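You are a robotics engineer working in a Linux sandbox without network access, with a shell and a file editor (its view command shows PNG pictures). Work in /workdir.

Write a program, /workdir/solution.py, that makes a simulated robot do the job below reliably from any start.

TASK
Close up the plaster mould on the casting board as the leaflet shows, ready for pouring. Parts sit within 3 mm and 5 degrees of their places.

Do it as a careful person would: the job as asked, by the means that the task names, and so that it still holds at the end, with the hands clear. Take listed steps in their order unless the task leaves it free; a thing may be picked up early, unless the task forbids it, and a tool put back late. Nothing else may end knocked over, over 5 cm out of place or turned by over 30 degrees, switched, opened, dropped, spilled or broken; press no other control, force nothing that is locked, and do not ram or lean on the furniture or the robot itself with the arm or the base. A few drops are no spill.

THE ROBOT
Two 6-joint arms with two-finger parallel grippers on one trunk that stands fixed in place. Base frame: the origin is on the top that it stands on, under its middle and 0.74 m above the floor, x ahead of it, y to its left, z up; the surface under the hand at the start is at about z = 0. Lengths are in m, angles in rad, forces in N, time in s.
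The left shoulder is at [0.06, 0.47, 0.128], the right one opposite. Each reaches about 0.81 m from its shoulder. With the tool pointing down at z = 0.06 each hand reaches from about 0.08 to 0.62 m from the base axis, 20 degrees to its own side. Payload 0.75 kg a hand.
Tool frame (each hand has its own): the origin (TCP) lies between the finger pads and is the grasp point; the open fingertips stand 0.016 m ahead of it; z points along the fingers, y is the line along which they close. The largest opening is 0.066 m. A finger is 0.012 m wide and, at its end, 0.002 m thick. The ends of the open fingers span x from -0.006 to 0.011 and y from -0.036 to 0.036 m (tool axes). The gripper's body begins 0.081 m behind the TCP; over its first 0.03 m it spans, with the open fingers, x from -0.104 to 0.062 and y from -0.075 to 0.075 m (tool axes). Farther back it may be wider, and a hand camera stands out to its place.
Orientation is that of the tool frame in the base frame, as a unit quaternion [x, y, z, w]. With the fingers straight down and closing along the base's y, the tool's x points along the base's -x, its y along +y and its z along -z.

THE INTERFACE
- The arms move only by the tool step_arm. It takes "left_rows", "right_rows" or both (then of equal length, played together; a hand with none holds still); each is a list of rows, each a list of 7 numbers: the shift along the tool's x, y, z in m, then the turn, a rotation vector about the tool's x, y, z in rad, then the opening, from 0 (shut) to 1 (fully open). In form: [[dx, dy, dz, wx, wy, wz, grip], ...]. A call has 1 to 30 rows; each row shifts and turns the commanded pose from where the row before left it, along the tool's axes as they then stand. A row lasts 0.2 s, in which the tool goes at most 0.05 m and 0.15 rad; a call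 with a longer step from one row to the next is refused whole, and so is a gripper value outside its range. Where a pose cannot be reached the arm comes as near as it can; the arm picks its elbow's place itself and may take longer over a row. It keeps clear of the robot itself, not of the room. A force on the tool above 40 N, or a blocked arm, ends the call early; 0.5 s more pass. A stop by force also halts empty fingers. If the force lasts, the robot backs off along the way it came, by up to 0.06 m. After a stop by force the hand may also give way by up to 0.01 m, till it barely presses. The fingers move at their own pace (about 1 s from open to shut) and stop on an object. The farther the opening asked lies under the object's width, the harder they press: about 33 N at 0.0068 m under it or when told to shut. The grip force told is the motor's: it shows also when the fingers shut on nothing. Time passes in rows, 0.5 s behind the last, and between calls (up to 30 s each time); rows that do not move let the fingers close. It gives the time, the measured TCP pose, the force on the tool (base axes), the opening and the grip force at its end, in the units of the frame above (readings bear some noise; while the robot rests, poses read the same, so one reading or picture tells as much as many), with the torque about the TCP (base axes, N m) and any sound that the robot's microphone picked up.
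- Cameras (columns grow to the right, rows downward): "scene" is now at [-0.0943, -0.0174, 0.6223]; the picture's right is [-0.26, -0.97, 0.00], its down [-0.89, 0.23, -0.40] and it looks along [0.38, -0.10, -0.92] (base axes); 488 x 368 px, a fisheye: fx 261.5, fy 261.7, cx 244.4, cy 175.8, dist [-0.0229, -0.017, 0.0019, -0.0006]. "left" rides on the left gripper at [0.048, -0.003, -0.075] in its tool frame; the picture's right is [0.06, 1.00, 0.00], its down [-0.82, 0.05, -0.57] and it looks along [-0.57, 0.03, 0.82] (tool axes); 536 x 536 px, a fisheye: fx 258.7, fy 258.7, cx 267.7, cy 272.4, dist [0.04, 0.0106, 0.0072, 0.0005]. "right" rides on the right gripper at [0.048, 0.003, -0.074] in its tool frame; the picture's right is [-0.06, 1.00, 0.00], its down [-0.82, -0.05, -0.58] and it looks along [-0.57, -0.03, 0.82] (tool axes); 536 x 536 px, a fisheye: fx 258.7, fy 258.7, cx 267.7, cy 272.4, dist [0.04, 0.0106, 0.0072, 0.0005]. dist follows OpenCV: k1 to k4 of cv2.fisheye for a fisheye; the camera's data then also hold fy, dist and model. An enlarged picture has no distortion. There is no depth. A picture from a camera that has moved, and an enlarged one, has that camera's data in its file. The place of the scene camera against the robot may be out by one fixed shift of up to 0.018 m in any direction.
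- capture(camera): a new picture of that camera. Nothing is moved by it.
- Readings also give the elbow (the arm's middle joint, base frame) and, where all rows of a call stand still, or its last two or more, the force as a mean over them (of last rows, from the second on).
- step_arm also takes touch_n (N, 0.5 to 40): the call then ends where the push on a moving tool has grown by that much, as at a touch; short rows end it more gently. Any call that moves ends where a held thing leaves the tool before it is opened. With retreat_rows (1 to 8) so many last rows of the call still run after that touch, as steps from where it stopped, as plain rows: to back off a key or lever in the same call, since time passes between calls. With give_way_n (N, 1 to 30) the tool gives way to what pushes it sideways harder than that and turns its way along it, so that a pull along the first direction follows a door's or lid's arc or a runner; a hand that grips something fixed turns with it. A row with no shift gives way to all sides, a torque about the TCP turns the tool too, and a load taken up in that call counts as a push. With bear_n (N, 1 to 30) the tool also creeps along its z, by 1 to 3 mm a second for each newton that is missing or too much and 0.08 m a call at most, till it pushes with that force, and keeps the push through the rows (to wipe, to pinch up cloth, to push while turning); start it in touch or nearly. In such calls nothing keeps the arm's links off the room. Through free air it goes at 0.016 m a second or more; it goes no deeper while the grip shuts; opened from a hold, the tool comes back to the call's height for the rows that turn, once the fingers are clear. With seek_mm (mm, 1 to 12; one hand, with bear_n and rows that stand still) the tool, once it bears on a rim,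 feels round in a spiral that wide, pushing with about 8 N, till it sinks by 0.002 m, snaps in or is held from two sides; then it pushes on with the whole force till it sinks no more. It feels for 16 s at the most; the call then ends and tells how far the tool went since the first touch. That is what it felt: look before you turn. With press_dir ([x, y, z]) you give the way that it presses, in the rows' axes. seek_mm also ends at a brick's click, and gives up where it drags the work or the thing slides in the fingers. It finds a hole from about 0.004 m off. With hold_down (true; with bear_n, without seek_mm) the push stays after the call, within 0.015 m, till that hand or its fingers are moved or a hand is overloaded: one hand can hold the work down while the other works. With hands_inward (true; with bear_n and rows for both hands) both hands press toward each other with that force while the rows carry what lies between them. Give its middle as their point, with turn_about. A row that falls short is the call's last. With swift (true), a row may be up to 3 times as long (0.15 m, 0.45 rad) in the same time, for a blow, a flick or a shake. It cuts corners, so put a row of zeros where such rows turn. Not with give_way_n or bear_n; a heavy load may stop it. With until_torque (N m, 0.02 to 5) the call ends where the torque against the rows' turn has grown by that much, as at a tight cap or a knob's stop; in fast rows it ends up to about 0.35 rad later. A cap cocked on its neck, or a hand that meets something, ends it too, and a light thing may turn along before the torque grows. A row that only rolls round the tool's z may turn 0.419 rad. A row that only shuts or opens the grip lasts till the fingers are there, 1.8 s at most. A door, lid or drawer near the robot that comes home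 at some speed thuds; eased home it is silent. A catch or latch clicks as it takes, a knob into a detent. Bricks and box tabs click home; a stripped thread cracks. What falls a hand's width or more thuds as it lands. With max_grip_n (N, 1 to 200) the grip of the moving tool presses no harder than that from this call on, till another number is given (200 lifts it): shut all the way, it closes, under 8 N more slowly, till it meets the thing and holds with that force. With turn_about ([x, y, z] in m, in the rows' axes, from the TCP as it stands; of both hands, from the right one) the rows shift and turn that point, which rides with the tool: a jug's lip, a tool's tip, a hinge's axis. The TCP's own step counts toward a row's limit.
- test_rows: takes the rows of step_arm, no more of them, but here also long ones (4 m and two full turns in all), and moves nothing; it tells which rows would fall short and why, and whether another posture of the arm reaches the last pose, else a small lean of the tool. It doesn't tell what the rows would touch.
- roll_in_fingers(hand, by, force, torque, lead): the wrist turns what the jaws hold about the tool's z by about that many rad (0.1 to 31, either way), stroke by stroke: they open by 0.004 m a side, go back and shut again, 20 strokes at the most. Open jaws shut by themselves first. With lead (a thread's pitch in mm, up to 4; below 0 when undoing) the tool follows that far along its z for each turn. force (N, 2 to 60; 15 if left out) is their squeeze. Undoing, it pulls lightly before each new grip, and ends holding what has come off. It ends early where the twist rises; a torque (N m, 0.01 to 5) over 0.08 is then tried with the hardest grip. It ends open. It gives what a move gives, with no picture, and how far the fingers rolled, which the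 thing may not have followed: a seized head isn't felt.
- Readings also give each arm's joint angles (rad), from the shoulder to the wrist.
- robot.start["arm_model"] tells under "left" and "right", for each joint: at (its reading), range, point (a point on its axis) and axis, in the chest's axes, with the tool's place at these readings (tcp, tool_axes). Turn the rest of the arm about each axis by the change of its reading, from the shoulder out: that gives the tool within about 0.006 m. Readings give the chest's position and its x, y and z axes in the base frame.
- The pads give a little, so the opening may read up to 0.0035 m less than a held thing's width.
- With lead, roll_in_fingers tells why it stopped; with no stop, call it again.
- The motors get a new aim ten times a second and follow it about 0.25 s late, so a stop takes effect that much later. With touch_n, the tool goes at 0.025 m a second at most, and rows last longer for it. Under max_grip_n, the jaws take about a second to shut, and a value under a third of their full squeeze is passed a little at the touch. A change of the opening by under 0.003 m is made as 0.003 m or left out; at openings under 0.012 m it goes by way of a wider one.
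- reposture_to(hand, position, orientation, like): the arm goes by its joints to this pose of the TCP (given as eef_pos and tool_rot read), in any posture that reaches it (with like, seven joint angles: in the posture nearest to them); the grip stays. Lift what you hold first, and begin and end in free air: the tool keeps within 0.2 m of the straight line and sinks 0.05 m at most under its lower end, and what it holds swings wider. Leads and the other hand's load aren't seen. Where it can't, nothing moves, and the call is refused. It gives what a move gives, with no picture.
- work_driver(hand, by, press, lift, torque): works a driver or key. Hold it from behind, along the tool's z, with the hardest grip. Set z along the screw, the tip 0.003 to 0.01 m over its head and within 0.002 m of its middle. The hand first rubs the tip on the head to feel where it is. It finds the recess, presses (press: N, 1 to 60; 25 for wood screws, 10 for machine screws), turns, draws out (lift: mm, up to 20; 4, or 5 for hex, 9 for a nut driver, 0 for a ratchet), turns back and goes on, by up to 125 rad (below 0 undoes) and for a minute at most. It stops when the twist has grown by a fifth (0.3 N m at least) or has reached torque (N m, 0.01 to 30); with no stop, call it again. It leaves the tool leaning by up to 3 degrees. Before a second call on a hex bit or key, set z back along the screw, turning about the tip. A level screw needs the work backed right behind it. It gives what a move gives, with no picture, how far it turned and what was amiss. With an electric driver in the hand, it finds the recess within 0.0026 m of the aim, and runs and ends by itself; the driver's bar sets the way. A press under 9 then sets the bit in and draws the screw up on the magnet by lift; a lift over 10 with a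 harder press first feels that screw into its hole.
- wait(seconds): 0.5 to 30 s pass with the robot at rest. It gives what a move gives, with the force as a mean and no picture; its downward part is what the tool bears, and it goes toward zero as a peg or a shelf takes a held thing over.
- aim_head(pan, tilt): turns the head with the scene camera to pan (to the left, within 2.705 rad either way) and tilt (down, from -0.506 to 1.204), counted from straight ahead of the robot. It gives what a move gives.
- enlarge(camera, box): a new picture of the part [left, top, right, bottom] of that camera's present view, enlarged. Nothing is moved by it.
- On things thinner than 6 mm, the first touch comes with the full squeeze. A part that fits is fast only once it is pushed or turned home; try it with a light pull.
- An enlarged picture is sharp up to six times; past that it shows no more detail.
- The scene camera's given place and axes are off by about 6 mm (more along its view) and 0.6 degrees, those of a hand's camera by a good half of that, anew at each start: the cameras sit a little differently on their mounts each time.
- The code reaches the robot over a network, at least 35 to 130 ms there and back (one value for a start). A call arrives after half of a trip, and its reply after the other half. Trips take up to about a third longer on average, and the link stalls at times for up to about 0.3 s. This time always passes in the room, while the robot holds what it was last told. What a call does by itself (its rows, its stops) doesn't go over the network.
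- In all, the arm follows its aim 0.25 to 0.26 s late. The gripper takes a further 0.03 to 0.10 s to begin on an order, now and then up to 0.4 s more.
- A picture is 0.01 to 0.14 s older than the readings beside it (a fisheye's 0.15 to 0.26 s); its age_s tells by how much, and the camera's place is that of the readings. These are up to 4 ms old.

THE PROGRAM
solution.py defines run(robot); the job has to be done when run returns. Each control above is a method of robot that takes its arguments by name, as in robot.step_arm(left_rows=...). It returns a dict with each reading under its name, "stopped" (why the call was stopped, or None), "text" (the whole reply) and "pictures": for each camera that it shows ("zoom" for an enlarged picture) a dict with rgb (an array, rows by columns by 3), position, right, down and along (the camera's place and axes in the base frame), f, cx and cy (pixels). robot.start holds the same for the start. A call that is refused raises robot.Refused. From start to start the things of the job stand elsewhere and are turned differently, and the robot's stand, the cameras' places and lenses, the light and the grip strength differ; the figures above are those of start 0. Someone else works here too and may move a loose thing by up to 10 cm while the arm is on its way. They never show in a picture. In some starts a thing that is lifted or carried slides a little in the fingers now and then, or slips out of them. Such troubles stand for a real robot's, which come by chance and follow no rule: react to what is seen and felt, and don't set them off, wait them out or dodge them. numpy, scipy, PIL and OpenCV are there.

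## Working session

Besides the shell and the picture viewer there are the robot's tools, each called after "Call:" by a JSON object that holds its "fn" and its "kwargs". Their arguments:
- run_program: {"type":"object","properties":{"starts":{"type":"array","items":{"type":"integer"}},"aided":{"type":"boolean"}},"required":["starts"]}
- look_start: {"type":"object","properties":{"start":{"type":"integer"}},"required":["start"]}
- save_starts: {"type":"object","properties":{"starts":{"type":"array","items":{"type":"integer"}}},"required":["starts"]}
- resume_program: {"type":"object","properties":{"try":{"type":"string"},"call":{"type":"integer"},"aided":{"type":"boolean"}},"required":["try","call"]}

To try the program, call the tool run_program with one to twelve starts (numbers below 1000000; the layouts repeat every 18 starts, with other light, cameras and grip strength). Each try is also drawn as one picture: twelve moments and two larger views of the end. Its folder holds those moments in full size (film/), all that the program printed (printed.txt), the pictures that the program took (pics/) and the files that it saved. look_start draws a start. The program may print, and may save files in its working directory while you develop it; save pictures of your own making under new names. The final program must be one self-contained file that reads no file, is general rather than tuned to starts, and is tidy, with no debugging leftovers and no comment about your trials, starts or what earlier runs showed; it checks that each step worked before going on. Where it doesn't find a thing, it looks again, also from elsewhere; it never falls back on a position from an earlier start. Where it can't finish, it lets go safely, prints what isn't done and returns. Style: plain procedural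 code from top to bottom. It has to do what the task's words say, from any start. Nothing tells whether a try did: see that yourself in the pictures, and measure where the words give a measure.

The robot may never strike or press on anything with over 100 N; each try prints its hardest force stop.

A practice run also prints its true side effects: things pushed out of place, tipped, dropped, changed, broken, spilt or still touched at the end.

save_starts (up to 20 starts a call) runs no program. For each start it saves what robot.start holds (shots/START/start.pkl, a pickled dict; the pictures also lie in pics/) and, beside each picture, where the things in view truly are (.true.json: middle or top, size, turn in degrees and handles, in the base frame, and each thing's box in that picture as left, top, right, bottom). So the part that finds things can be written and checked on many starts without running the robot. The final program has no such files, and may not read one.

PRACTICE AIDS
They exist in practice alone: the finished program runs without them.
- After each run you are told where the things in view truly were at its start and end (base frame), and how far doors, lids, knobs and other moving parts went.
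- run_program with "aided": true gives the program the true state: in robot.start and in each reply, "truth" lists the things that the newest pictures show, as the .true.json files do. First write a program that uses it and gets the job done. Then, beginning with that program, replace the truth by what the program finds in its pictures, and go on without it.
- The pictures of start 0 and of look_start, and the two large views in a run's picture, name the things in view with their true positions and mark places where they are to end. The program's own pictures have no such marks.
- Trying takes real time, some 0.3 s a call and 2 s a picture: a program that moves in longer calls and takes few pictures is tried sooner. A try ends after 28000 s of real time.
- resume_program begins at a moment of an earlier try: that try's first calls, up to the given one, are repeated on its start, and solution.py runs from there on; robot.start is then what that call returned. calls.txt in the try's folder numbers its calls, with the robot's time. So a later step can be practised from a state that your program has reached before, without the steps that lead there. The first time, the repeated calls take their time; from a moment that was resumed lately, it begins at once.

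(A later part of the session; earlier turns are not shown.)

```bash
cd /workdir; cat src/40_move.py src/50_look.py
```

```text
# ---------------------------------------------------------------- moving an arm

PLAY = np.array([5.5, 12, 3, 4, 0, 6]) * 1e-3       # how far an aim must lead before friction lets the joint follow
JITTER = np.array([1.2, 1.5, 1.8, 3, 4, 4]) * 1e-3  # joint errors too small to be worth turning back for
GAIN = 0.35


def take_readings(arm, reply):
    angles = np.array(reply[arm.name + "_joint angles"])[[0, 1, 3, 4, 5, 6]]
    arm.q = angles * [-arm.side, 1, 1, -arm.side, 1, -arm.side]
    arm.width = reply[arm.name + "_width"]


def make_arm(start, name, side):
    shoulder = np.add(start["arm_model"][name]["point"][1], start["chest position"])
    arm = SimpleNamespace(name=name, side=side, shoulder=shoulder, errors=np.zeros(18),
                          sag=np.zeros(6), slack=np.zeros(6), held=None, grip=None, table=None,
                          measured=False, parked=False)
    take_readings(arm, start)
    arm.aim, arm.opening = arm.q, min(arm.width, FULL_OPENING)
    arm.mount = inverse(forward(arm, arm.q)) @ make_view(start["pictures"][name]).read
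    return arm


def send(cell, arm, rows):
    for first in range(0, len(rows), 30):
        steps = [[*map(float, row), arm.opening / FULL_OPENING] for row in rows[first:first + 30]]
        reply = cell.robot.step_arm(**{arm.name + "_rows": steps})
        take_readings(arm, reply)
        if arm.held:
            cell.things[arm.held] = tool_of(arm) @ arm.grip
        if reply["stopped"] or "out of reach" in reply["text"]:
            arm.aim, arm.sag, arm.slack = arm.q, np.zeros(6), np.zeros(6)
            note("HALT", reply["stopped"], [l for l in reply["text"].split("\n") if "reach" in l or "stopped" in l])  #DEV
            raise Setback(f"the {arm.name} arm was stopped: {reply['stopped'] or 'out of reach'}")


def follow(cell, arm, poses, free=True):
    """Send the tool through these true poses, one row each. In free air, learn from where it ends."""
    aims, start, last = [arm.aim], arm.q, arm.q
    for q in joints_at(arm, poses):
        moving = np.abs(q - last) > JITTER
        arm.slack, last = np.where(moving, np.sign(q - last) * PLAY, arm.slack), np.where(moving, q, last)
        aims.append(q + arm.sag + arm.slack)
    arm.aim, arm.parked = aims[-1], False
    aims = forward(arm, np.array(aims))
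    send(cell, arm, gap(np.eye(4), inverse(aims[:-1]) @ aims[1:]))
    trace(arm, start, q)  #DEV
    if free:
        stuck, far = np.abs(arm.q - start) < 5e-4, np.abs(arm.q - start).max() > 0.08
        arm.sag = arm.sag + (q - arm.q) * np.where(far | stuck & (np.abs(q - arm.q) > JITTER), 1, GAIN)


def go_straight(cell, arm, T, stride=0.012, free=True):
    step = gap(tool_of(arm), T)
    n = 1 + int(max(norm(step[:3]) / stride, norm(step[3:]) / 0.07))
    follow(cell, arm, moved(tool_of(arm), np.outer(np.arange(1, n + 1) / n, step)), free)


def ease(cell, arm, first, last, stride, free):
    """Go along a line in short steps till the tool is at its end or is held back. Gives how far short it is."""
    way = last[:3, 3] - first[:3, 3]
    way, led = way / norm(way), 0
    if free:
        go_straight(cell, arm, first)
    while True:
        done, short = gap(first, tool_of(arm))[:3] @ way, gap(tool_of(arm), last)[:3] @ way
        if led and (short < 0.6 * MM or led - done > (7 if free else 4) * MM):
            return short
        led += min(stride, max(short, MM))
        go_straight(cell, arm, pose(way * led) @ first, free=free)
        note("ease", int(free), fmt(gap(last, tool_of(arm))), round((led - gap(first, tool_of(arm))[:3] @ way) * 1000, 1), cell_force(arm))  #DEV


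def relax(cell, arm):
    """Stop pushing: aim at where the tool is."""
    arm.slack = np.zeros(6)
    follow(cell, arm, tool_of(arm)[None], free=False)


def set_opening(cell, arm, opening):
    if opening != arm.opening:
        arm.opening = opening
        send(cell, arm, np.zeros((2, 6)))


# ---------------------------------------------------------------- keeping clear

def clearances(cell, arm, poses, opening, spare=(), grip=None):
    """Room round the hand, the forearm and a held part at each tool pose: to firm things, to all others."""
    balls = hand_points(opening)
    balls[:, 3] += 0.05 * (0.016 - balls[:, 2])
    if grip is not None:
        load = carried(grip, shape_of(arm.held).skin[:150])
        balls = np.vstack([balls, np.c_[load, np.full(len(load), MM)]])
    points = balls[:, :3] @ poses[:, :3, :3].transpose(0, 2, 1) + poses[:, None, :3, 3]
    wrists = backed(poses, HAND)[:, None, :3, 3]
    forearms = wrists + (elbow_at(arm, joints_for(arm, poses))[:, None] - wrists) * np.linspace(0.1, 0.6, 5)[:, None]
    points, radii = np.hstack([points, forearms]), np.r_[balls[:, 3], [0.045] * 5]
    firm, loose = (points[..., 2] - radii).min(axis=1), np.full(len(poses), 0.1)
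    for name, T in cell.things.items():
        if name in spare or name == arm.held:
            continue
        shape = shape_of(name)
        near = norm(points - carried(T, shape.middle)) < shape.radius + radii + 0.05
        room = np.full(near.shape, 0.1)
        room[near] = shape.off(carried(inverse(T), points[near])) - np.broadcast_to(radii, near.shape)[near]
        if name == "board" or name in cell.seated:
            firm = np.minimum(firm, room.min(axis=1))
        else:
            loose = np.minimum(loose, room.min(axis=1))
    return firm, loose


def station(arm, T):
    """A tool pose as wrist place, yaw and lean: lines between such keep a held part upright and in reach."""
    q, turn = joints_for(arm, T), T[:3, :3] @ FINGERS_DOWN
    yaw = q[0] - q[5] + wrapped(yaw_of(turn) - q[0] + q[5])
    lean = Rotation.from_matrix(about(2, -yaw) @ turn).as_rotvec()
    return np.r_[backed(T, HAND)[:3, 3], yaw, lean[:2]]


def poses_at(stations):
    leans = Rotation.from_rotvec(np.c_[stations[:, 4:], np.zeros(len(stations))]).as_matrix()
    return backed(joined(about(2, stations[:, 3]) @ leans @ FINGERS_DOWN, stations[:, :3]), -HAND)


def leg(a, b, stride):
    """Tool poses along the line between two stations."""
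    change = b - a
    n = 1 + int(max((norm(change[:3]) + HAND * norm(change[4:])) / stride, norm(change[3:]) / (4 * stride)))
    return poses_at(a + np.outer(np.arange(1, n + 1) / n, change))


def routes(a, b, low):
    """Ways from station a to b, the short ones first; with a load (low) also the low ones."""
    rng, found = np.random.default_rng(0), [[a, b]]
    tops = poses_at(np.array([a, b]))[:, 2, 3]
    for k in range(400):
        height, share = rng.uniform(tops.min(), max(0.24, tops.max())), rng.uniform(0.15, 0.85)
        first, last = (np.r_[c[:2], c[2] + max(height - top, 0), c[3:]] for c, top in zip((a, b), tops))
        middle = first + np.r_[[share] * 3, [rng.uniform(0, 1)] * 3] * (last - first)
        middle[:2] += rng.normal(size=2) * 0.07
        first, last = (c + rng.choice([0, 0, 0.5]) * (middle - c) * [1, 1, 0, 1, 1, 1] for c in (first, last))
        found.append([a, first, last, b] if k < 30 else [a, first, middle, last, b])

    def cost(route):
        way = poses_at(np.array(route))[:, :3, 3]
        heights = (way[1:, 2] + way[:-1, 2]) / 2
        return norm(np.diff(way, axis=0)) @ (1 + low * 25 * heights) + 0.02 * len(route)
    return sorted(found, key=cost)


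def travel(cell, arm, T, margin=0.016, leeway=0.006):
    """Go to T by a way that keeps this margin to everything known, less the leeway if need be."""
    def room(poses):
        return np.minimum(*clearances(cell, arm, poses, max(arm.width, arm.opening), grip=arm.grip))
    ends = np.array([tool_of(arm), T])
    at_ends, reach = room(ends), min(0.025, joint_room(arm, joints_at(arm, ends)).min() - 0.005)
    best, least = None, np.inf
    for route in routes(station(arm, ends[0]), station(arm, T), arm.held is not None):
        poses = np.vstack([leg(a, b, 0.012) for a, b in zip(route, route[1:])])
        if joint_room(arm, joints_at(arm, poses)).min() < reach:
            continue
        allowed = at_ends - MM + 0.2 * norm(poses[:, None, :3, 3] - ends[:, :3, 3])
        lack = (np.minimum(allowed.min(axis=1), margin) - room(poses)).max()
        if lack < least:
            best, least = route, lack
        if lack <= 0:
            break
    note("travel", arm.name, None if best is None else len(best), round(least * 1000, 1), (at_ends * 1000).round(1))  #DEV
    if least > leeway:
        raise Setback(f"no clear way for the {arm.name} arm")
    for a, b in zip(best, best[1:]):
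        if norm(b - a) > MM:
            follow(cell, arm, leg(station(arm, tool_of(arm)), b, 0.015 if arm.held else 0.022))


def parking_place(arm):
    return joined(FINGERS_DOWN, (0.29, 0.47 * arm.side, 0.25))


def park(cell, arm):
    if not arm.parked:
        travel(cell, arm, parking_place(arm), 0.03, 0.04)
        arm.parked = True


# ---------------------------------------------------------------- the head camera

LEVEL = np.array([1, 1, 0.3, 0.3, 0.3, 1])       # what a thing that stands on the table is free to do


def bodies_of(cell, names):
    return [(shape_of(name), cell.things[name]) for name in names]


def others_of(cell, names):
    return bodies_of(cell, [name for name in cell.things if name not in (*names, "stand", "leaflet")])


def overview(cell):
    view = make_view(cell.robot.capture(camera="scene")["pictures"]["scene"])
    view.place = cell.head_error @ view.read
    view.table = table_colour(view)
    return view


def close_up(cell, whole, spot, reach):
    """An enlarged view of the table round this spot."""
    pixels = project(whole, spot + reach * np.r_[whole.place[:3, :2].T, -whole.place[:3, :2].T])
    box = np.clip([pixels.min(axis=0), pixels.max(axis=0)], 0, whole.rgb.shape[1::-1])
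    view = make_view(cell.robot.enlarge(camera="scene", box=[int(b) for b in box.ravel()])["pictures"]["zoom"])
    view.place, view.table = cell.head_error @ view.read, whole.table
    return view


def blobs(cell, whole, colour):
    """Middles of the patches of this colour on the table that no known thing accounts for, large ones first."""
    step = 3 * MM
    table = np.dstack([*np.mgrid[-0.06:0.6:step, -0.58:0.58:step]])
    table = np.dstack([table, np.full(table.shape[:2], 0.015)])
    free = colour_map(whole, colour).copy()
    for name, T in cell.things.items():
        if name != "stand" and (name == "leaflet" or colour == "white" and shape_of(name).colour in ("white", "wood")):
            pixels = project(whole, carried(T, shape_of(name).edges[:, :3])).astype(np.int32)
            cv2.fillConvexPoly(free, cv2.convexHull(pixels), 0)
    mask = cv2.morphologyEx((sample(free, project(whole, table)) > 0.5).astype(np.uint8), cv2.MORPH_OPEN, np.ones((2, 2)))
    _, _, sizes, middles = cv2.connectedComponentsWithStats(mask)
    return [table[round(middles[k, 1]), round(middles[k, 0])] for k in 1 + np.argsort(-sizes[1:, 4])
            if sizes[k, 4] * step ** 2 > 7e-4]


def best_stance(view, shape, spot, reach, hiders):
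    """The upright pose near the spot in which the shape looks most like the view."""
    shifts = np.c_[np.mgrid[-1:1:17j, -1:1:17j].reshape(2, -1).T * reach, np.zeros(17 * 17)]
    turns, best, most = np.tile(np.eye(3), (len(shifts), 1, 1)), None, -1
    for yaw in shape.yaws:
        T = upright(*spot[:2], 0, yaw) @ pose(-shape.middle * [1, 1, 0])
        edges = outline(view, [(shape, T)], hiders)
        if len(edges) >= 10:
            patches = [(shape.colour, carried(T, shape.skin[:60]))]
            merit = likeness(view, edges[::1 + len(edges) // 100], patches, turns, shifts, 4)
            if merit.max() > most:
                best, most = pose(shifts[merit.argmax()]) @ T, merit.max()
    return best


def recognise(cell, view, name, spot, reach, freedom=LEVEL):
    """Pose of the named thing near the spot, and how well it explains the view (0 to 1)."""
    shape, hiders = shape_of(name), others_of(cell, [name])
    T = best_stance(view, shape, spot, reach, hiders)
    if T is None:
        return None, 0
    spread = np.r_[[reach / 8] * 2, 0.012, [0.6 * DEG] * 2, 1e-5 if shape.round else 5 * DEG] * freedom
    fit = locate([view], [(shape, T)], hiders, carried(T, shape.middle), spread)
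    T = fit.motion @ T
    note("recognise", name, T[:2, 3], round(fit.share, 2), round(colour_share(view, shape, T, hiders), 2))  #DEV
    return T, fit.share * min(1, colour_share(view, shape, T, hiders) / 0.6)


def find_board(cell):
    """Find the board, and take the head camera's height and tilt from how it looks."""
    whole = overview(cell)
    for spot in blobs(cell, whole, "wood")[:3]:
        T, merit = recognise(cell, close_up(cell, whole, spot, 0.16), "board", spot, 0.04, np.ones(6))
        if merit > 0.6:
            cell.things["board"] = upright(*T[:2, 3], 0, yaw_of(T))
            cell.head_error = cell.things["board"] @ inverse(T) @ cell.head_error
            return


def find_leaflet(cell):
    whole = overview(cell)
    for spot in blobs(cell, whole, "white")[:2]:
        T, merit = recognise(cell, whole, "leaflet", spot, 0.12, np.ones(6))
        if merit > 0.3:
            cell.things["leaflet"] = upright(*T[:2, 3], 0, yaw_of(T))
            return


def still_there(cell, whole, name):
    shape, T, hiders = shape_of(name), cell.things[name], others_of(cell, [name])
    fit = locate([whole], [(shape, T)], hiders, carried(T, shape.middle), np.r_[[3 * MM] * 3, [DEG] * 3], search=False)
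    note("still", name, round(fit.share, 2), fit.hits, round(colour_share(whole, shape, T, hiders), 2), fmt(fit.step))  #DEV
    return fit.share * min(1, colour_share(whole, shape, T, hiders) / 0.6) > 0.45 and norm(fit.step[:2]) < 4 * MM


def find_things(cell, names):
    """Look over the table for the named things: whether they are still there, and where else."""
    whole, refused = overview(cell), []
    for name in [name for name in names if name in cell.things and not still_there(cell, whole, name)]:
        del cell.things[name]
    for colour in ("red", "green", "white"):
        while True:
            missing = [name for name in names if name not in cell.things and shape_of(name).colour == colour]
            spots = [s for s in blobs(cell, whole, colour) if all(norm(s - other) > 0.015 for other in refused)]
            if not missing or not spots:
                break
            view = close_up(cell, whole, spots[0], 0.1)
            kinds = {name.split()[-1]: name for name in reversed(missing)}
            found = {name: recognise(cell, view, name, spots[0], 0.036) for name in kinds.values()}
            name = max(found, key=lambda name: found[name][1])
            if found[name][1] > 0.6:
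                T = found[name][0]
                cell.things[name] = upright(*T[:2, 3], 0, yaw_of(T))
            else:
                refused.append(spots[0])


# ---------------------------------------------------------------- the hand cameras

def look(cell, arm):
    take_readings(arm, cell.robot.wait(seconds=0.5))
    view = make_view(cell.robot.capture(camera=arm.name)["pictures"][arm.name])
    view.place, view.table = eye_at(arm, arm.q, arm.errors), arm.table
    view.fingers = (finger_shape(arm.width), tool_of(arm))
    if arm.held:
        cell.things[arm.held] = tool_of(arm) @ arm.grip
    return view


def sight(cell, view, names, shift, turn, pivot=None, tries=1):
    """Fit the named things to a hand's view as one group, allowing about this much shift and turn."""
    bodies = bodies_of(cell, names)
    pivot = carried(bodies[0][1], bodies[0][0].middle) if pivot is None else pivot
    spread = np.r_[np.ones(3) * shift, np.ones(3) * turn]
    if len(names) == 1 and bodies[0][0].round:
        spread[5] = 1e-5
    fit = locate([view], bodies, [*others_of(cell, names), view.fingers], pivot, spread, tries=tries)
    show(cell, view, names, fit)  #DEV
    return fit


def sight_fingertips(cell, arm, opening):
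    """Where the camera sits on the hand, from how the fingertips look, and the weights of that sighting."""
    set_opening(cell, arm, opening)
    arm.table = table_colour(look(cell, arm))
    view = make_view(cell.robot.enlarge(camera=arm.name, box=[140, 180, 400, 440])["pictures"]["zoom"])
    view.place = arm.mount
    fit = locate([view], [(fingertip_shape(arm.width), np.eye(4))], [], arm.mount[:3, 3], ERROR_SIZES[12:], tries=4)
    note("fingertips", round(fit.share, 2), fmt(gap(arm.mount, inverse(fit.motion) @ arm.mount)))  #DEV
    return inverse(fit.motion) @ arm.mount, weights_of(fit.known, 0.3 * MM, 0.15 * DEG) * (fit.share > 0.7)


def weights_of(known, shift, turn):
    """Weights for the misfit of a sighting, which is trusted no better than to this shift and turn."""
    return np.linalg.cholesky(inverse(inverse(known) + np.diag([shift ** 2] * 3 + [turn ** 2] * 3))).T


def viewpoints(cell, arm, count):
    """Safe tool poses, as unlike as can be, from which the hand's camera sees the board."""
    rng, board = np.random.default_rng(1), cell.things["board"][:3, 3]
    places = board + rng.uniform((-0.03, -0.03, 0.15), (0.15, 0.3, 0.21), (3000, 3)) * [1, arm.side, 1]
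    leans = Rotation.from_rotvec(rng.uniform(-0.5, 0.5, (3000, 3)) * [1, 1, 0]).as_matrix()
    poses = joined(leans @ about(2, rng.uniform(-np.pi, np.pi, 3000)) @ FINGERS_DOWN, places)
    ray = (inverse(poses @ arm.mount) @ np.r_[board, 1])[:, :3]
    ray /= norm(ray)[:, None]
    poses = poses[(joint_room(arm, joints_for(arm, poses)) > 0.12) & (ray[:, 2] > 0.85) & (ray[:, 1] < 0.05)]
    poses = poses[np.minimum(*clearances(cell, arm, poses, FULL_OPENING)) > 0.045]
    q = joints_for(arm, poses) * [3, 2, 2, 1.5, 1.5, 0.5]
    chosen = [np.argmin(norm(poses[:, :3, 3] - board))]
    while len(chosen) < count:
        chosen.append(np.argmax(norm(q[:, None] - q[chosen]).min(axis=1)))
    return poses[[chosen[0], *sorted(chosen[1:], key=lambda k: q[k, 5])]]


def measure_arm(cell, arm):
    """Work out the arm's errors from how the fingertips and the board look to its camera."""
    mounts = [sight_fingertips(cell, arm, opening) for opening in (FULL_OPENING / 2, FULL_OPENING)]
    angles, eyes, weights = [], [], []

    def misfit(errors):
        seen = np.array(weights) @ gap(np.array(eyes), eye_at(arm, np.array(angles), errors))[..., None]
        on_hand = [weight @ gap(mount, moved(arm.mount, errors[12:])) for mount, weight in mounts]
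        return np.concatenate([errors / ERROR_SIZES, *on_hand, seen.ravel()])
    for T in viewpoints(cell, arm, 9):
        travel(cell, arm, T, 0.035, 0.014)
        view = look(cell, arm)
        doubt = 1 if len(eyes) < 3 else 0.4
        fit = sight(cell, view, ["board"], 15 * MM * doubt, 3 * DEG * doubt, view.place[:3, 3], tries=3)
        if fit.share > 0.6 and fit.hits > 100:
            angles.append(arm.q)
            eyes.append(inverse(fit.motion) @ view.place)
            weights.append(weights_of(fit.known, 0.4 * MM, 0.12 * DEG))
            arm.errors = least_squares(misfit, arm.errors, x_scale=ERROR_SIZES, loss="soft_l1", f_scale=2).x
    note("errors", arm.name, fmt(arm.errors[:6]), (arm.errors[6:12] / DEG).round(2), fmt(arm.errors[12:]), misfit(arm.errors)[18:].std().round(2))  #DEV
    if len(eyes) < 5:
        raise Setback(f"the {arm.name} hand's camera does not make out the board")
    arm.measured = True
```

```bash
cd /workdir; cat src/60_plan.py src/90_run.py
```

```text
# ---------------------------------------------------------------- where parts go and how to hold them

PARTS = ("foot", "left half", "right half", "frame", "collar", "sieve")
BOARD_TOP = 12 * MM
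SEAT_HEIGHTS = {"foot": 0, "half": 0, "frame": 40, "collar": 72, "sieve": 90}     # mm over the board's top
SEAT_DEPTHS = {"foot": 9.4, "half": 9.4, "frame": 38, "collar": 6, "sieve": 8}      # mm that it sinks into its guide
RUN_IN = 0.03           # a half comes down between the rails this far out, then slides in over the foot piece
STAND_OFF = 0.055
HOVER = 0.022


def kind_of(name):
    return name.split()[-1]


def make_holds(opening, families):
    """Tool poses on a part. A family gives the spot pinched, the lowest fingertip's height (mm), the directions
    of closing, the leans about that direction (degrees) and how much it is disliked."""
    poses, costs = [], []
    for (x, y, tip), headings, leans, cost in families:
        for heading in np.array(headings) * DEG:
            for lean in np.array(leans) * DEG:
                turn = about(2, heading) @ about(1, lean) @ FINGERS_DOWN
                pinch = np.array([x, y, tip + 7 * np.cos(lean) + 5.5 * abs(np.sin(lean))])
                poses.append(joined(turn, (pinch - turn @ [2.5, 0, 9]) * MM))
                costs.append(cost + 1.2 * lean ** 2 + 0.1 * (lean < 0))
    return SimpleNamespace(opening=opening * MM, poses=np.array(poses), costs=np.array(costs))


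ALL_ROUND, LEANS = range(0, 360, 15), (-52, -45, -37, -28, -18, -9, 0, 9, 18, 28, 37, 45, 52)
HOLDS = {
    "foot": make_holds(66, [((0, 0, 3.5), ALL_ROUND, LEANS, 0)]),
    "collar": make_holds(66, [((0, 0, 10), ALL_ROUND, LEANS, 0)]),
    "sieve": make_holds(66, [((0, 0, 13), ALL_ROUND, LEANS, 0)]),
    "half": make_holds(52, [((29.5, 0, 60), (90, 270), range(-24, 25, 4), 0),
                            *[((18, y, 52), (90, 270), range(-60, 61, 6), 1) for y in (-35, 35)]]),
    "frame": make_holds(42, [*[((x, 0, 2.5), (0, 180), range(-56, 57, 4), 0) for x in (-61, 61)],
                             *[((0, y, 2.5), (0, 180), LEANS, 0.3) for y in (-49.6, 49.6)],
                             *[((x, y, 2.5), (90, 270), LEANS, 0.5) for x in (-41.6, 41.6) for y in (-28, 28)]]),
}


def seats_for(cell, name):
    """All poses in which the part sits right, on the parts that are already there."""
    kind, board = kind_of(name), cell.things["board"]
    below = {"frame": ("left half", "right half"), "collar": ("left half", "right half"), "sieve": ("collar",)}
    middle = np.mean([cell.things[other][:2, 3] for other in below.get(kind, ("board",))], axis=0)
    yaws = {"left half": [90], "right half": [-90], "frame": [90, -90]}.get(name, ALL_ROUND)
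    return upright(*middle, BOARD_TOP + SEAT_HEIGHTS[kind] * MM, yaw_of(board) + np.array(yaws) * DEG)


def way_in(name):
    """From a seat to where the part's way into it begins."""
    return pose((RUN_IN * (kind_of(name) == "half"), 0, SEAT_DEPTHS[kind_of(name)] * MM))


def holds_for(arm, name):
    holds = HOLDS[kind_of(name)]
    if arm.held == name:
        return SimpleNamespace(opening=holds.opening, poses=inverse(arm.grip)[None], costs=np.zeros(1))
    return holds


def merits(cell, arm, name, places, lead=np.eye(4), wanted=True):
    """How good each hold is with the part at each of these places; minus infinity where it cannot be used."""
    holds = holds_for(arm, name)
    at, over = (T[:, None] @ holds.poses for T in (places, raised(places @ lead, HOVER)))
    stages = np.stack([at, backed(at, STAND_OFF / 2), backed(at, STAND_OFF), over])
    room = joint_room(arm, joints_at(arm, stages.reshape(-1, 4, 4))).reshape(stages.shape[:3]).min(axis=0)
    able, merit = (room > 0.035) & wanted, np.full(room.shape, -np.inf)
    if able.any():
        firm, loose = np.min([clearances(cell, arm, T[able], holds.opening, [name]) for T in stages], axis=0)
        good = np.minimum(room[able] / 0.11, 1) + np.minimum(loose / 0.02, 1)
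        merit[able] = np.where((firm > 0.5 * MM) & (loose > 4 * MM), good, -np.inf)
    return merit - holds.costs


def make_move(arm, name, hold, place, merit):
    return SimpleNamespace(arm=arm, name=name, hold=HOLDS[kind_of(name)].poses[hold], place=place, merit=merit)


def direct_move(cell, name):
    """The best way to take the part from where it is to its seat in one go."""
    seats, moves = seats_for(cell, name), []
    for arm in cell.arms:
        here = merits(cell, arm, name, cell.things[name][None])
        total = here + merits(cell, arm, name, seats, way_in(name), np.isfinite(here))
        seat, hold = np.unravel_index(total.argmax(), total.shape)
        moves.append(make_move(arm, name, hold, seats[seat], total.max()))
    return max(moves, key=lambda move: move.merit)


def free_spots(cell, name):
    """Spots on the table with room for the part whichever way it is turned, the nearest first."""
    shape = shape_of(name)
    spots = np.mgrid[0.1:0.37:0.03, -0.39:0.4:0.03, 0.01:0.011].reshape(3, -1).T
    reach = norm((shape.skin - shape.middle)[:, :2]).max()
    rim = spots[:, None] + np.vstack([arc(r / MM, 0)[:, :3] for r in (reach, reach / 2)])
    room = np.min([shape_of(other).off(carried(inverse(T), rim * [1, 1, 0] + 5 * MM * UP)).min(axis=1)
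                   for other, T in cell.things.items() if other != name], axis=0)
    spots = spots[room > 0.004]
    return spots[np.argsort(norm(spots - cell.things[name][:3, 3]))]


def move_aside(cell, name, away_from=None):
    """The best way to put the part elsewhere on the table, where it can be held as its seat needs."""
    shape, seats = shape_of(name), seats_for(cell, name)
    here = [merits(cell, arm, name, cell.things[name][None]) for arm in cell.arms]
    there = [merits(cell, arm, name, seats, way_in(name)).max(axis=0) for arm in cell.arms]
    spots = [spot for spot in free_spots(cell, name) if away_from is None or norm(spot - away_from) > 0.17]
    best = make_move(None, name, 0, None, -np.inf)
    for count, spot in enumerate(spots):
        if count >= 16 and np.isfinite(best.merit):
            break
        places = upright(*spot[:2], 0, shape.yaws[::2]) @ pose(-shape.middle * [1, 1, 0])
        between = [merits(cell, arm, name, places, wanted=np.isfinite(a) | np.isfinite(b))
                   for arm, a, b in zip(cell.arms, here, there)]
        onward = np.max([m + b for m, b in zip(between, there)], axis=(0, 2))
        for arm, a, m in zip(cell.arms, here, between):
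            total = a + m + onward[:, None] - 2 * norm(spot - cell.things[name][:3, 3])
            place, hold = np.unravel_index(total.argmax(), total.shape)
            if total.max() > best.merit:
                best = make_move(arm, name, hold, places[place], total.max())
    return best


def resting_place(cell, arm):
    """A place on the table nearby where the arm can put down what it holds."""
    shape = shape_of(arm.held)
    for spot in free_spots(cell, arm.held):
        places = upright(*spot[:2], 0, np.array(ALL_ROUND) * DEG) @ pose(-shape.middle * [1, 1, 0])
        merit = merits(cell, arm, arm.held, places)[:, 0]
        if merit.max() > 1.5:
            return places[merit.argmax()]
    raise Setback(f"there is no room to put the {arm.held} down")


def next_move(cell):
    """What to move next: the part whose turn it is, or one that is in its way."""
    name, *later = PARTS[len(cell.seated):]
    if name not in cell.things:
        raise Setback(f"the {name} is not to be seen")
    move = direct_move(cell, name)
    if np.isfinite(move.merit):
        return move, True
    move, middle = move_aside(cell, name), cell.things[name][:3, 3]
    for other in sorted(set(later) & set(cell.things), key=lambda other: norm(cell.things[other][:3, 3] - middle)):
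        if not np.isfinite(move.merit):
            move = move_aside(cell, other, middle)
    if not np.isfinite(move.merit):
        raise Setback(f"the {name} is out of reach")
    return move, False


# ---------------------------------------------------------------- the job

def clear_the_view(cell):
    """Take both hands out to their own sides, the outer one first."""
    for arm in sorted(cell.arms, key=lambda arm: -arm.side * tool_of(arm)[1, 3]):
        here = tool_of(arm)
        go_straight(cell, arm, joined(here[:3, :3], (min(here[0, 3], 0.29), here[1, 3], max(here[2, 3], 0.25))), 0.02)
        park(cell, arm)


def free_the_hand(cell, arm):
    """Whatever state the hand is in: put down what it holds, and park it."""
    if arm.parked:
        return
    take_readings(arm, cell.robot.wait(seconds=1.0))
    if arm.held and arm.width < 4 * MM:
        print(f"The {arm.held} has slipped out of the fingers.")
        arm.held, arm.grip = None, None
    if arm.held:
        lift(cell, arm)
        put_on_table(cell, arm, resting_place(cell, arm))
    elif np.minimum(*clearances(cell, arm, tool_of(arm)[None], arm.width)) < 0.012:
        go_straight(cell, arm, backed(tool_of(arm), STAND_OFF), 0.006)
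    park(cell, arm)


def survey(cell):
    """Bring the places of all loose things up to date."""
    if "board" not in cell.things:
        clear_the_view(cell)
        cell.robot.aim_head(pan=0.0, tilt=1.2)
        cell.robot.wait(seconds=0.5)
        find_board(cell)
        find_leaflet(cell)
    find_things(cell, (*PARTS[len(cell.seated):], "beaker"))
    halves = [name for name in ("left half", "right half") if name in cell.things and name not in cell.seated]
    cell.things.update(zip(halves, sorted((cell.things[name] for name in halves), key=lambda T: -T[1, 3])))


def advance(cell):
    """Do the next thing that the job needs."""
    for arm in cell.arms:
        if not arm.measured:
            measure_arm(cell, arm)
            cell.things["stand"] = pose(arm.errors[:3])
            return
    checkpoint(cell, PARTS[len(cell.seated)])  #DEV
    move, to_seat = next_move(cell)
    note("PLAN", move.name, to_seat, move.arm.name, round(move.merit, 2), fmt(gap(pose(turn=(np.pi, 0, 0)), move.hold)), move.place[:2, 3])  #DEV
    take(cell, move.arm, move.name, move.hold)
    if not to_seat:
        return put_on_table(cell, move.arm, move.place)
    put_in_seat(cell, move.arm, move.place)
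    if not inspect(cell, move.arm, move.name):
        raise Setback(f"the {move.name} does not sit right")
    cell.seated.append(move.name)


def run(robot):
    robot = spy(robot)  #DEV
    cell = SimpleNamespace(robot=robot, things={"stand": np.eye(4)}, seated=[], head_error=np.eye(4),
                           arms=[make_arm(robot.start, "left", 1), make_arm(robot.start, "right", -1)])
    cell = restored(cell)  #DEV
    setbacks = 0
    for _ in range(40):
        try:
            if "board" in cell.things:
                for arm in cell.arms:
                    free_the_hand(cell, arm)
            if len(cell.seated) == len(PARTS) or setbacks > 8:
                break
            survey(cell)
            advance(cell)
        except (Setback, robot.Refused) as trouble:
            print(f"Setback: {trouble}.")
            note("SETBACK", trouble)  #DEV
            setbacks += 1
    missing = PARTS[len(cell.seated):]
    print(f"Not done: the {', '.join(missing)} not in place." if missing else "The mould is closed up.")
```

```bash
cd /workdir; cat src/70_handle.py; cat hooks.py; cat summ.sh
```

```text
# ---------------------------------------------------------------- taking and placing

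def take(cell, arm, name, hold):
    """Pick the part up with this hold, looking at it on the way in."""
    set_opening(cell, arm, HOLDS[kind_of(name)].opening)
    travel(cell, arm, backed(cell.things[name] @ hold, STAND_OFF))
    for back, doubt in ((STAND_OFF, 6 * MM), (STAND_OFF / 2, 2 * MM)):
        fit = sight(cell, look(cell, arm), [name], [doubt, doubt, 3 * MM], np.array([0.7, 0.7, 4]) * DEG, tries=2)
        if fit.share < 0.55 or norm(fit.step[:3]) > 3 * doubt:
            raise Setback(f"the {name} is not where it was")
        cell.things[name] = fit.motion @ cell.things[name]
        truth_note(cell, name)  #DEV
        goal = cell.things[name] @ hold
        if ease(cell, arm, backed(goal, back), backed(goal, back - STAND_OFF / 2), 5 * MM, free=True) > 3 * MM:
            raise Setback(f"the fingers met something on the way to the {name}")
    set_opening(cell, arm, 0)
    note("gripped", name, arm.width, fmt(gap(tool_of(arm), cell.things[name] @ hold)))  #DEV
    if arm.width < 4 * MM:
        raise Setback(f"the fingers shut beside the {name}")
    arm.held, arm.grip = name, inverse(tool_of(arm)) @ cell.things[name]
    lift(cell, arm)
    sight_load(cell, arm, look(cell, arm))


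def lift(cell, arm):
    """Raise the held part off whatever it stands on or in."""
    go_straight(cell, arm, raised(tool_of(arm), 0.012), 0.004)
    for _ in range(5):
        go_straight(cell, arm, raised(tool_of(arm), 0.012), 0.006)
        if clearances(cell, arm, tool_of(arm)[None], arm.width, grip=arm.grip)[0] > 4 * MM:
            break


def sight_load(cell, arm, view):
    """See how the part sits in the fingers now."""
    fit = sight(cell, view, [arm.held], 3 * MM, (1 if shape_of(arm.held).round else 3) * DEG, tries=2)
    if fit.share < 0.7:
        fit = max(fit, sight(cell, view, [arm.held], 8 * MM, 10 * DEG, tries=4), key=lambda fit: fit.share)
    if fit.share < 0.5:
        raise Setback(f"the {arm.held} has shifted in the fingers")
    note("chi", round(fit.step @ fit.known @ fit.step, 1))  #DEV
    if fit.step @ fit.known @ fit.step > 9:
        cell.things[arm.held] = fit.motion @ cell.things[arm.held]
        arm.grip = inverse(tool_of(arm)) @ cell.things[arm.held]
    truth_note(cell, arm.held)  #DEV


def sight_mould(cell, view):
    """How the board and what is on it seem shifted to this arm."""
    fit = sight(cell, view, ["board", *cell.seated], 2 * MM, 0.4 * DEG, view.fingers[1][:3, 3])
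    if fit.share < 0.45:
        raise Setback("the mould does not look as it should")
    return fit.motion


def ease_load(cell, arm, first, last, free=False):
    return ease(cell, arm, first @ inverse(arm.grip), last @ inverse(arm.grip), 2.5 * MM, free)


def let_go(cell, arm):
    relax(cell, arm)
    name, arm.held, arm.grip = arm.held, None, None
    set_opening(cell, arm, min(arm.width + 0.012, FULL_OPENING))
    set_opening(cell, arm, HOLDS[kind_of(name)].opening)
    go_straight(cell, arm, backed(tool_of(arm), STAND_OFF), 0.006)


def put_on_table(cell, arm, place):
    travel(cell, arm, raised(place, HOVER) @ inverse(arm.grip))
    sight_load(cell, arm, look(cell, arm))
    go_straight(cell, arm, raised(place, 0.01) @ inverse(arm.grip), 4 * MM)
    if ease_load(cell, arm, raised(place, 0.01), place) > 5 * MM:
        raise Setback(f"something is under the {arm.held}")
    let_go(cell, arm)


def line_up(cell, arm, entry):
    """Bring the held part down to just over its entry, by sight. Gives the shift that this arm sees there."""
    for first, last in ((HOVER, 0.01), (0.01, 3 * MM)):
        view = look(cell, arm)
        seen = sight_mould(cell, view)
        sight_load(cell, arm, view)
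        ease_load(cell, arm, raised(seen @ entry, first), raised(seen @ entry, last), free=True)
    return seen


def insert(cell, arm, seat):
    """Take the held part along its guide from just over the entry to the seat; tells whether it got there."""
    start = raised(seat @ way_in(arm.held), 3 * MM)
    if kind_of(arm.held) == "half":
        skim = raised(seat, 1.5 * MM)
        outside = skim @ pose((RUN_IN, 0, 0))
        if ease_load(cell, arm, start, outside) > 3 * MM or ease_load(cell, arm, outside, skim) > 2 * MM:
            return False
        start = skim
    return ease_load(cell, arm, start, seat) < 3 * MM


def put_in_seat(cell, arm, seat):
    entry = seat @ way_in(arm.held)
    travel(cell, arm, raised(entry, HOVER) @ inverse(arm.grip))
    for allowed in np.array([1.2, 1.2, 1.5, 2, 3]) * MM:
        seen = line_up(cell, arm, entry)
        if norm(gap(cell.things[arm.held], seen @ entry)[:2]) < allowed and insert(cell, arm, seen @ seat):
            return let_go(cell, arm)
        note("BLOCKED" if norm(gap(cell.things[arm.held], seen @ entry)[:2]) < allowed else "OFF")  #DEV
        relax(cell, arm)
        go_straight(cell, arm, raised(tool_of(arm), entry[2, 3] + HOVER - cell.things[arm.held][2, 3]), 4 * MM)
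        go_straight(cell, arm, raised(seen @ entry, HOVER) @ inverse(arm.grip), 6 * MM)
    raise Setback(f"the {arm.held} does not go in")


def sits_right(cell, name):
    miss = gap(cell.things[name], seats_for(cell, name))
    turn = norm(miss[:, 3:]).min() if not shape_of(name).round else tilt_of(cell.things[name])
    note("sits", name, fmt(miss[norm(miss[:, 3:]).argmin()]))  #DEV
    return norm(miss[0, :2]) < 2.4 * MM and abs(miss[0, 2]) < 3 * MM and turn < 3.5 * DEG


def inspect(cell, arm, name):
    """Measure against the board where the parts of the mould are, the new one with them; tells whether it sits."""
    view = look(cell, arm)
    seen = inverse(sight(cell, view, ["board"], 2 * MM, 0.4 * DEG, view.fingers[1][:3, 3]).motion)
    view.place, view.fingers = seen @ view.place, (view.fingers[0], seen @ view.fingers[1])
    for other in (name, *cell.seated):
        fit = sight(cell, view, [other], 2 * MM, 1.5 * DEG, tries=1 + (other == name))
        if fit.share > 0.6 and fit.hits > 80:
            cell.things[other] = fit.motion @ cell.things[other]
        elif other == name:
            return False
        note("inspect", other, fmt(gap(cell.things["board"], cell.things[other])))  #DEV
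        truth_note(cell, other)  #DEV
    return sits_right(cell, name)
# development hooks: logging, overlays, truth
import core, time, pickle, os, cv2, numpy as np
from PIL import Image
from core import *
np.set_printoptions(precision=4,suppress=True,linewidth=200)
S=SimpleNamespace(t=0,n=0,truth={},log=None,pics=0,t0=time.time(),cell=None,saved=[],cam='left',width=.066,resume=None)
def fmt(g): return np.r_[g[:3]/MM,g[3:]/DEG].round(1)
def note(*a):
    if S.log is None: S.log=open('log.txt','w')
    print(f'[{S.n} {S.t:.0f}s {time.time()-S.t0:.0f}]',*a,file=S.log,flush=True)
def draw(view,bodies,hiders=(),col=(255,0,255),im=None):
    im=np.clip(view.rgb,0,255).astype('u1').copy() if im is None else im
    for u in project(view,outline(view,bodies,hiders)[:,:3]): cv2.circle(im,tuple(int(round(a*8)) for a in u),5,col,-1,cv2.LINE_AA,3)
    return im
def show(cell,view,names,fit):
    S.pics+=1
    note('sight',S.pics,names,round(fit.share,2),fit.hits,fmt(fit.step),'col',round(float(colour_share(view,shape_of(names[0]),fit.motion@cell.things[names[0]],[*others_of(cell,names),view.fingers])),2))
    im=draw(view,[(s,fit.motion@T) for s,T in bodies_of(cell,names)],[*others_of(cell,names),view.fingers])
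    cv2.putText(im,f'{S.pics} {names[0]} {fit.share:.2f}',(4,18),0,.6,(255,255,0),2)
    with open('sights.pkl','ab') as f: pickle.dump(dict(k=S.pics,n=S.n,cam=S.cam,place=view.place,names=names,things=dict(cell.things),tool=view.fingers[1],width=S.last.get(S.cam+'_width',S.width),motion=fit.motion,share=fit.share,truth=S.truth,table=view.table),f)
    os.makedirs('ov',exist_ok=True); Image.fromarray(im).save(f'ov/{S.pics:03d}.jpg',quality=88)
class Spy:
    def __init__(s,robot): s.r=robot; s.start=robot.start; s.Refused=robot.Refused; s.keep(robot.start)
    def keep(s,r):
        S.t=r.get('time_s',S.t)
        if r.get('truth'): S.truth=r['truth']
        S.last=r
    def __getattr__(s,k):
        f=getattr(s.r,k)
        def g(**kw):
            r=f(**kw); S.n+=1; s.keep(r); S.cam=kw.get('camera',S.cam)
            for l in r.get('text','').split('\n'):
                if any(w in l for w in ('sound','thud','click','heard','crack')): note('SOUND',l)
            return r
        return g
def true_pose(name,near):
    k=name.split()[-1]; best=None
    for t in S.truth:
        if k in t['name'].split():
            T=upright(*t['centre'][:2],t['foot_top_z'][0],t['yaw']*DEG)@pose((-SHAPES[k].middle[0],0,0))
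            if k=='leaflet': T=upright(*t['centre'][:2],0,(t['yaw']+90)*DEG)@pose((-.091,0,0))
            if best is None or norm(T[:3,3]-near[:3,3])<norm(best[0][:3,3]-near[:3,3]): best=(T,t['tilt'])
    return best
def truth_note(cell,name):
    b=true_pose(name,cell.things[name])
    if b: note('truth',name,b[0][:3,3],round(yaw_of(b[0])/DEG),'tilt',b[1],'err',fmt(gap(b[0],cell.things[name])))
core.note=note; core.fmt=fmt; core.show=show; core.truth_note=truth_note
def cell_force(arm): return S.last.get(arm.name+'_ft_force')
core.cell_force=cell_force
def trace(arm,start,goal):
    with open('trace.txt','a') as f: print(S.n,arm.side,int(bool(arm.held)),*np.r_[start,goal,arm.aim,arm.q,arm.slack].round(5),file=f)
core.trace=trace
def checkpoint(cell,tag):
    r=cell.robot; cell.robot=None
    pickle.dump((cell,S.n),open(f'cp_{S.n}_{tag.replace(" ","_")}.pkl','wb')); cell.robot=r
def restored(cell):
    if S.resume:
        r=cell.robot; cell,S.n=pickle.load(open(S.resume,'rb')); cell.robot=r
    return cell
core.checkpoint=checkpoint; core.restored=restored; core.spy=Spy
#!/bin/bash
# short digest of runs: summ.sh runs/NNN_*
for d in "$@"; do echo "== $d"; grep -E "PLAN|SETBACK|BLOCKED|OFF|HALT|SOUND|sits|errors" $d/log.txt | cut -c1-170 | sed -E 's/ +/ /g'; done
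```

View /workdir/start0/pics/000_scene.png

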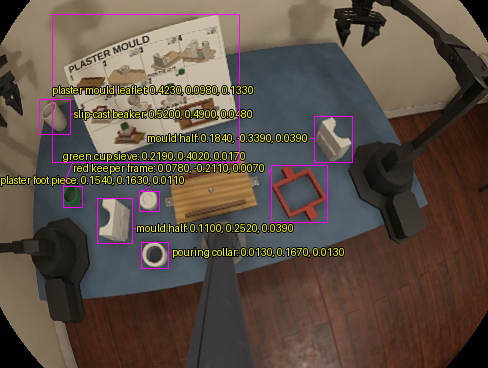

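```bash
cd /workdir; ls runs; ls runs/019_start1 | head -30; ./summ.sh runs/019_start3 | tail -30; cat runs/019_start3/printed.txt; ls shots | head -80; cat shots/1/pics/*scene*.true.json | head -50
```

```text
001_start0
003_start4
004_start4
005_start4
006_start4
007_start4
008_start22
009_start9
010_start10
010_start32
011_start22
011_start4
012_start0
012_start22
013_start4
014_start10
014_start22
014_start4
015_start4
016_start1
016_start2
019_start1
019_start2
019_start3
calls.txt
cp_1009_collar.pkl
cp_1050_collar.pkl
cp_1091_collar.pkl
cp_1132_collar.pkl
cp_1174_collar.pkl
cp_1214_collar.pkl
cp_1255_collar.pkl
cp_1298_collar.pkl
cp_1339_collar.pkl
cp_1381_collar.pkl
cp_1422_collar.pkl
cp_1463_collar.pkl
cp_1504_collar.pkl
cp_1545_collar.pkl
cp_156_left_half.pkl
cp_1587_collar.pkl
cp_1628_collar.pkl
cp_1669_collar.pkl
cp_1710_collar.pkl
cp_1751_collar.pkl
cp_235_right_half.pkl
cp_310_frame.pkl
cp_355_frame.pkl
cp_384_frame.pkl
cp_424_frame.pkl
cp_514_collar.pkl
cp_556_collar.pkl
cp_597_collar.pkl
cp_638_collar.pkl
[352 430s 168] SETBACK the right arm was stopped: stopped in row 9 (right hand): the held thing left the tool; the commanded pose is now the measured one
[357 438s 171] PLAN right half True right 3.75 [ 29.5 4.9 76.2 -12.6 -12.6 -89.4] [ 0.1328 -0.0114]
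[397 478s 186] OFF
[441 514s 205] sits right half [-0.1 0.3 -1. 0.1 -0.1 -0.4]
[444 522s 208] PLAN frame True right 2.97 [ 66.9 0. 18.3 -37.4 -0. -176.1] [ 0.1325 -0.0112]
[487 567s 235] OFF
[508 584s 247] OFF
[526 599s 256] OFF
[569 635s 271] sits frame [ 0.5 -0.4 -1.4 0.1 0.4 0.1]
[572 642s 273] PLAN collar True left 3.64 [ 5.2 0. 26.1 -28.2 -0. -177.8] [ 0.1326 -0.0102]
[591 660s 278] HALT None ["left hand out of reach, approached as far as the arm can: row 1 (row 1: the arm would meet the robot's body; short by 0.005 m and 0.017 rad)"]
[591 660s 278] SETBACK the left arm was stopped: out of reach
[595 668s 280] PLAN collar True left 3.64 [ 5.2 0. 26.1 -28.2 -0. -177.8] [ 0.1326 -0.0102]
[613 684s 285] HALT None ["left hand out of reach, approached as far as the arm can: row 1 (row 1: the arm would meet the robot's body; short by 0.004 m and 0.017 rad)"]
[613 684s 285] SETBACK the left arm was stopped: out of reach
[617 692s 287] PLAN collar True left 3.64 [ 5.2 0. 26.1 -28.2 -0. -177.8] [ 0.1326 -0.0102]
[635 709s 292] HALT None ["left hand out of reach, approached as far as the arm can: row 1 (row 1: the arm would meet the robot's body; short by 0.003 m and 0.0 rad)"]
[635 709s 292] SETBACK the left arm was stopped: out of reach
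[639 716s 294] PLAN collar True left 3.64 [ 5.2 0. 26.1 -28.2 -0. -177.8] [ 0.1326 -0.0102]
[657 733s 298] HALT None ["left hand out of reach, approached as far as the arm can: row 1 (row 1: the arm would meet the robot's body; short by 0.003 m and 0.0 rad)"]
[657 733s 298] SETBACK the left arm was stopped: out of reach
[661 741s 300] PLAN collar True left 3.64 [ 5.2 0. 26.1 -28.2 -0. -177.8] [ 0.1326 -0.0102]
[679 757s 305] HALT None ["left hand out of reach, approached as far as the arm can: row 1 (row 1: the arm would meet the robot's body; short by 0.005 m and 0.0 rad)"]
[679 757s 305] SETBACK the left arm was stopped: out of reach
[683 765s 307] PLAN collar True left 3.64 [ 5.2 0. 26.1 -28.2 -0. -177.8] [ 0.1326 -0.0102]
[701 782s 312] HALT None ["left hand out of reach, approached as far as the arm can: row 1 (row 1: the arm would meet the robot's body; short by 0.005 m and 0.0 rad)"]
[701 782s 312] SETBACK the left arm was stopped: out of reach
[705 789s 314] PLAN collar True left 3.64 [ 5.2 0. 26.1 -28.2 -0. -177.8] [ 0.1326 -0.0102]
[723 806s 318] HALT None ["left hand out of reach, approached as far as the arm can: row 1 (row 1: the arm would meet the robot's body; short by 0.003 m and 0.0 rad)"]
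[723 806s 318] SETBACK the left arm was stopped: out of reach
Setback: the foot does not sit right.
Setback: the right arm was stopped: stopped in row 9 (right hand): the held thing left the tool; the commanded pose is now the measured one.
The right half has slipped out of the fingers.
Setback: the left arm was stopped: out of reach.
Setback: the left arm was stopped: out of reach.
Setback: the left arm was stopped: out of reach.
Setback: the left arm was stopped: out of reach.
Setback: the left arm was stopped: out of reach.
Setback: the left arm was stopped: out of reach.
Setback: the left arm was stopped: out of reach.
Not done: the collar, sieve not in place.
0
1
10
100
101
102
103
104
105
106
107
108
109
11
110
111
112
113
114
115
116
117
118
119
12
120
121
122
123
124
125
126
127
128
129
13
130
131
132
133
134
135
136
137
138
139
14
15
16
17
2
3
4
5
6
7
8
9
{"time_s": 0.0, "things": [{"name": "plaster foot piece", "centre": [0.05, 0.153, 0.011], "size": [0.048, 0.048, 0.022], "yaw": -12.0, "tilt": 0, "foot_top_z": [0.0, 0.022], "box": [202, 265, 223, 285]}, {"name": "mould half", "centre": [0.231, -0.241, 0.039], "size": [0.042, 0.088, 0.078], "yaw": 61.0, "tilt": 0, "foot_top_z": [0.0, 0.078], "box": [360, 231, 400, 274]}, {"name": "mould half", "centre": [0.18, 0.331, 0.039], "size": [0.042, 0.088, 0.078], "yaw": 32.0, "tilt": 0, "foot_top_z": [0.0, 0.078], "box": [152, 189, 191, 220]}, {"name": "red keeper frame", "centre": [0.045, -0.306, 0.007], "size": [0.152, 0.109, 0.014], "yaw": 170.0, "tilt": 0, "foot_top_z": [0.0, 0.014], "box": [352, 293, 410, 358]}, {"name": "pouring collar", "centre": [0.055, 0.339, 0.013], "size": [0.058, 0.058, 0.026], "yaw": -64.0, "tilt": 0, "foot_top_z": [0.0, 0.026], "box": [138, 233, 162, 257]}, {"name": "green cup sieve", "centre":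 [0.162, 0.162, 0.017], "size": [0.054, 0.054, 0.034], "yaw": 33.0, "tilt": 0, "foot_top_z": [0.0, 0.034], "box": [215, 222, 238, 245]}, {"name": "plaster mould leaflet", "centre": [0.382, 0.079, 0.133], "size": [0.42, 0.193, 0.265], "yaw": -89.0, "tilt": 0, "foot_top_z": [0.0, 0.265], "box": [204, 84, 380, 231]}, {"name": "slip-cast beaker", "centre": [0.52, 0.49, 0.048], "size": [0.07, 0.07, 0.095], "yaw": -90.0, "tilt": 0, "foot_top_z": [0.0, 0.095], "box": [168, 95, 192, 127]}]}
```

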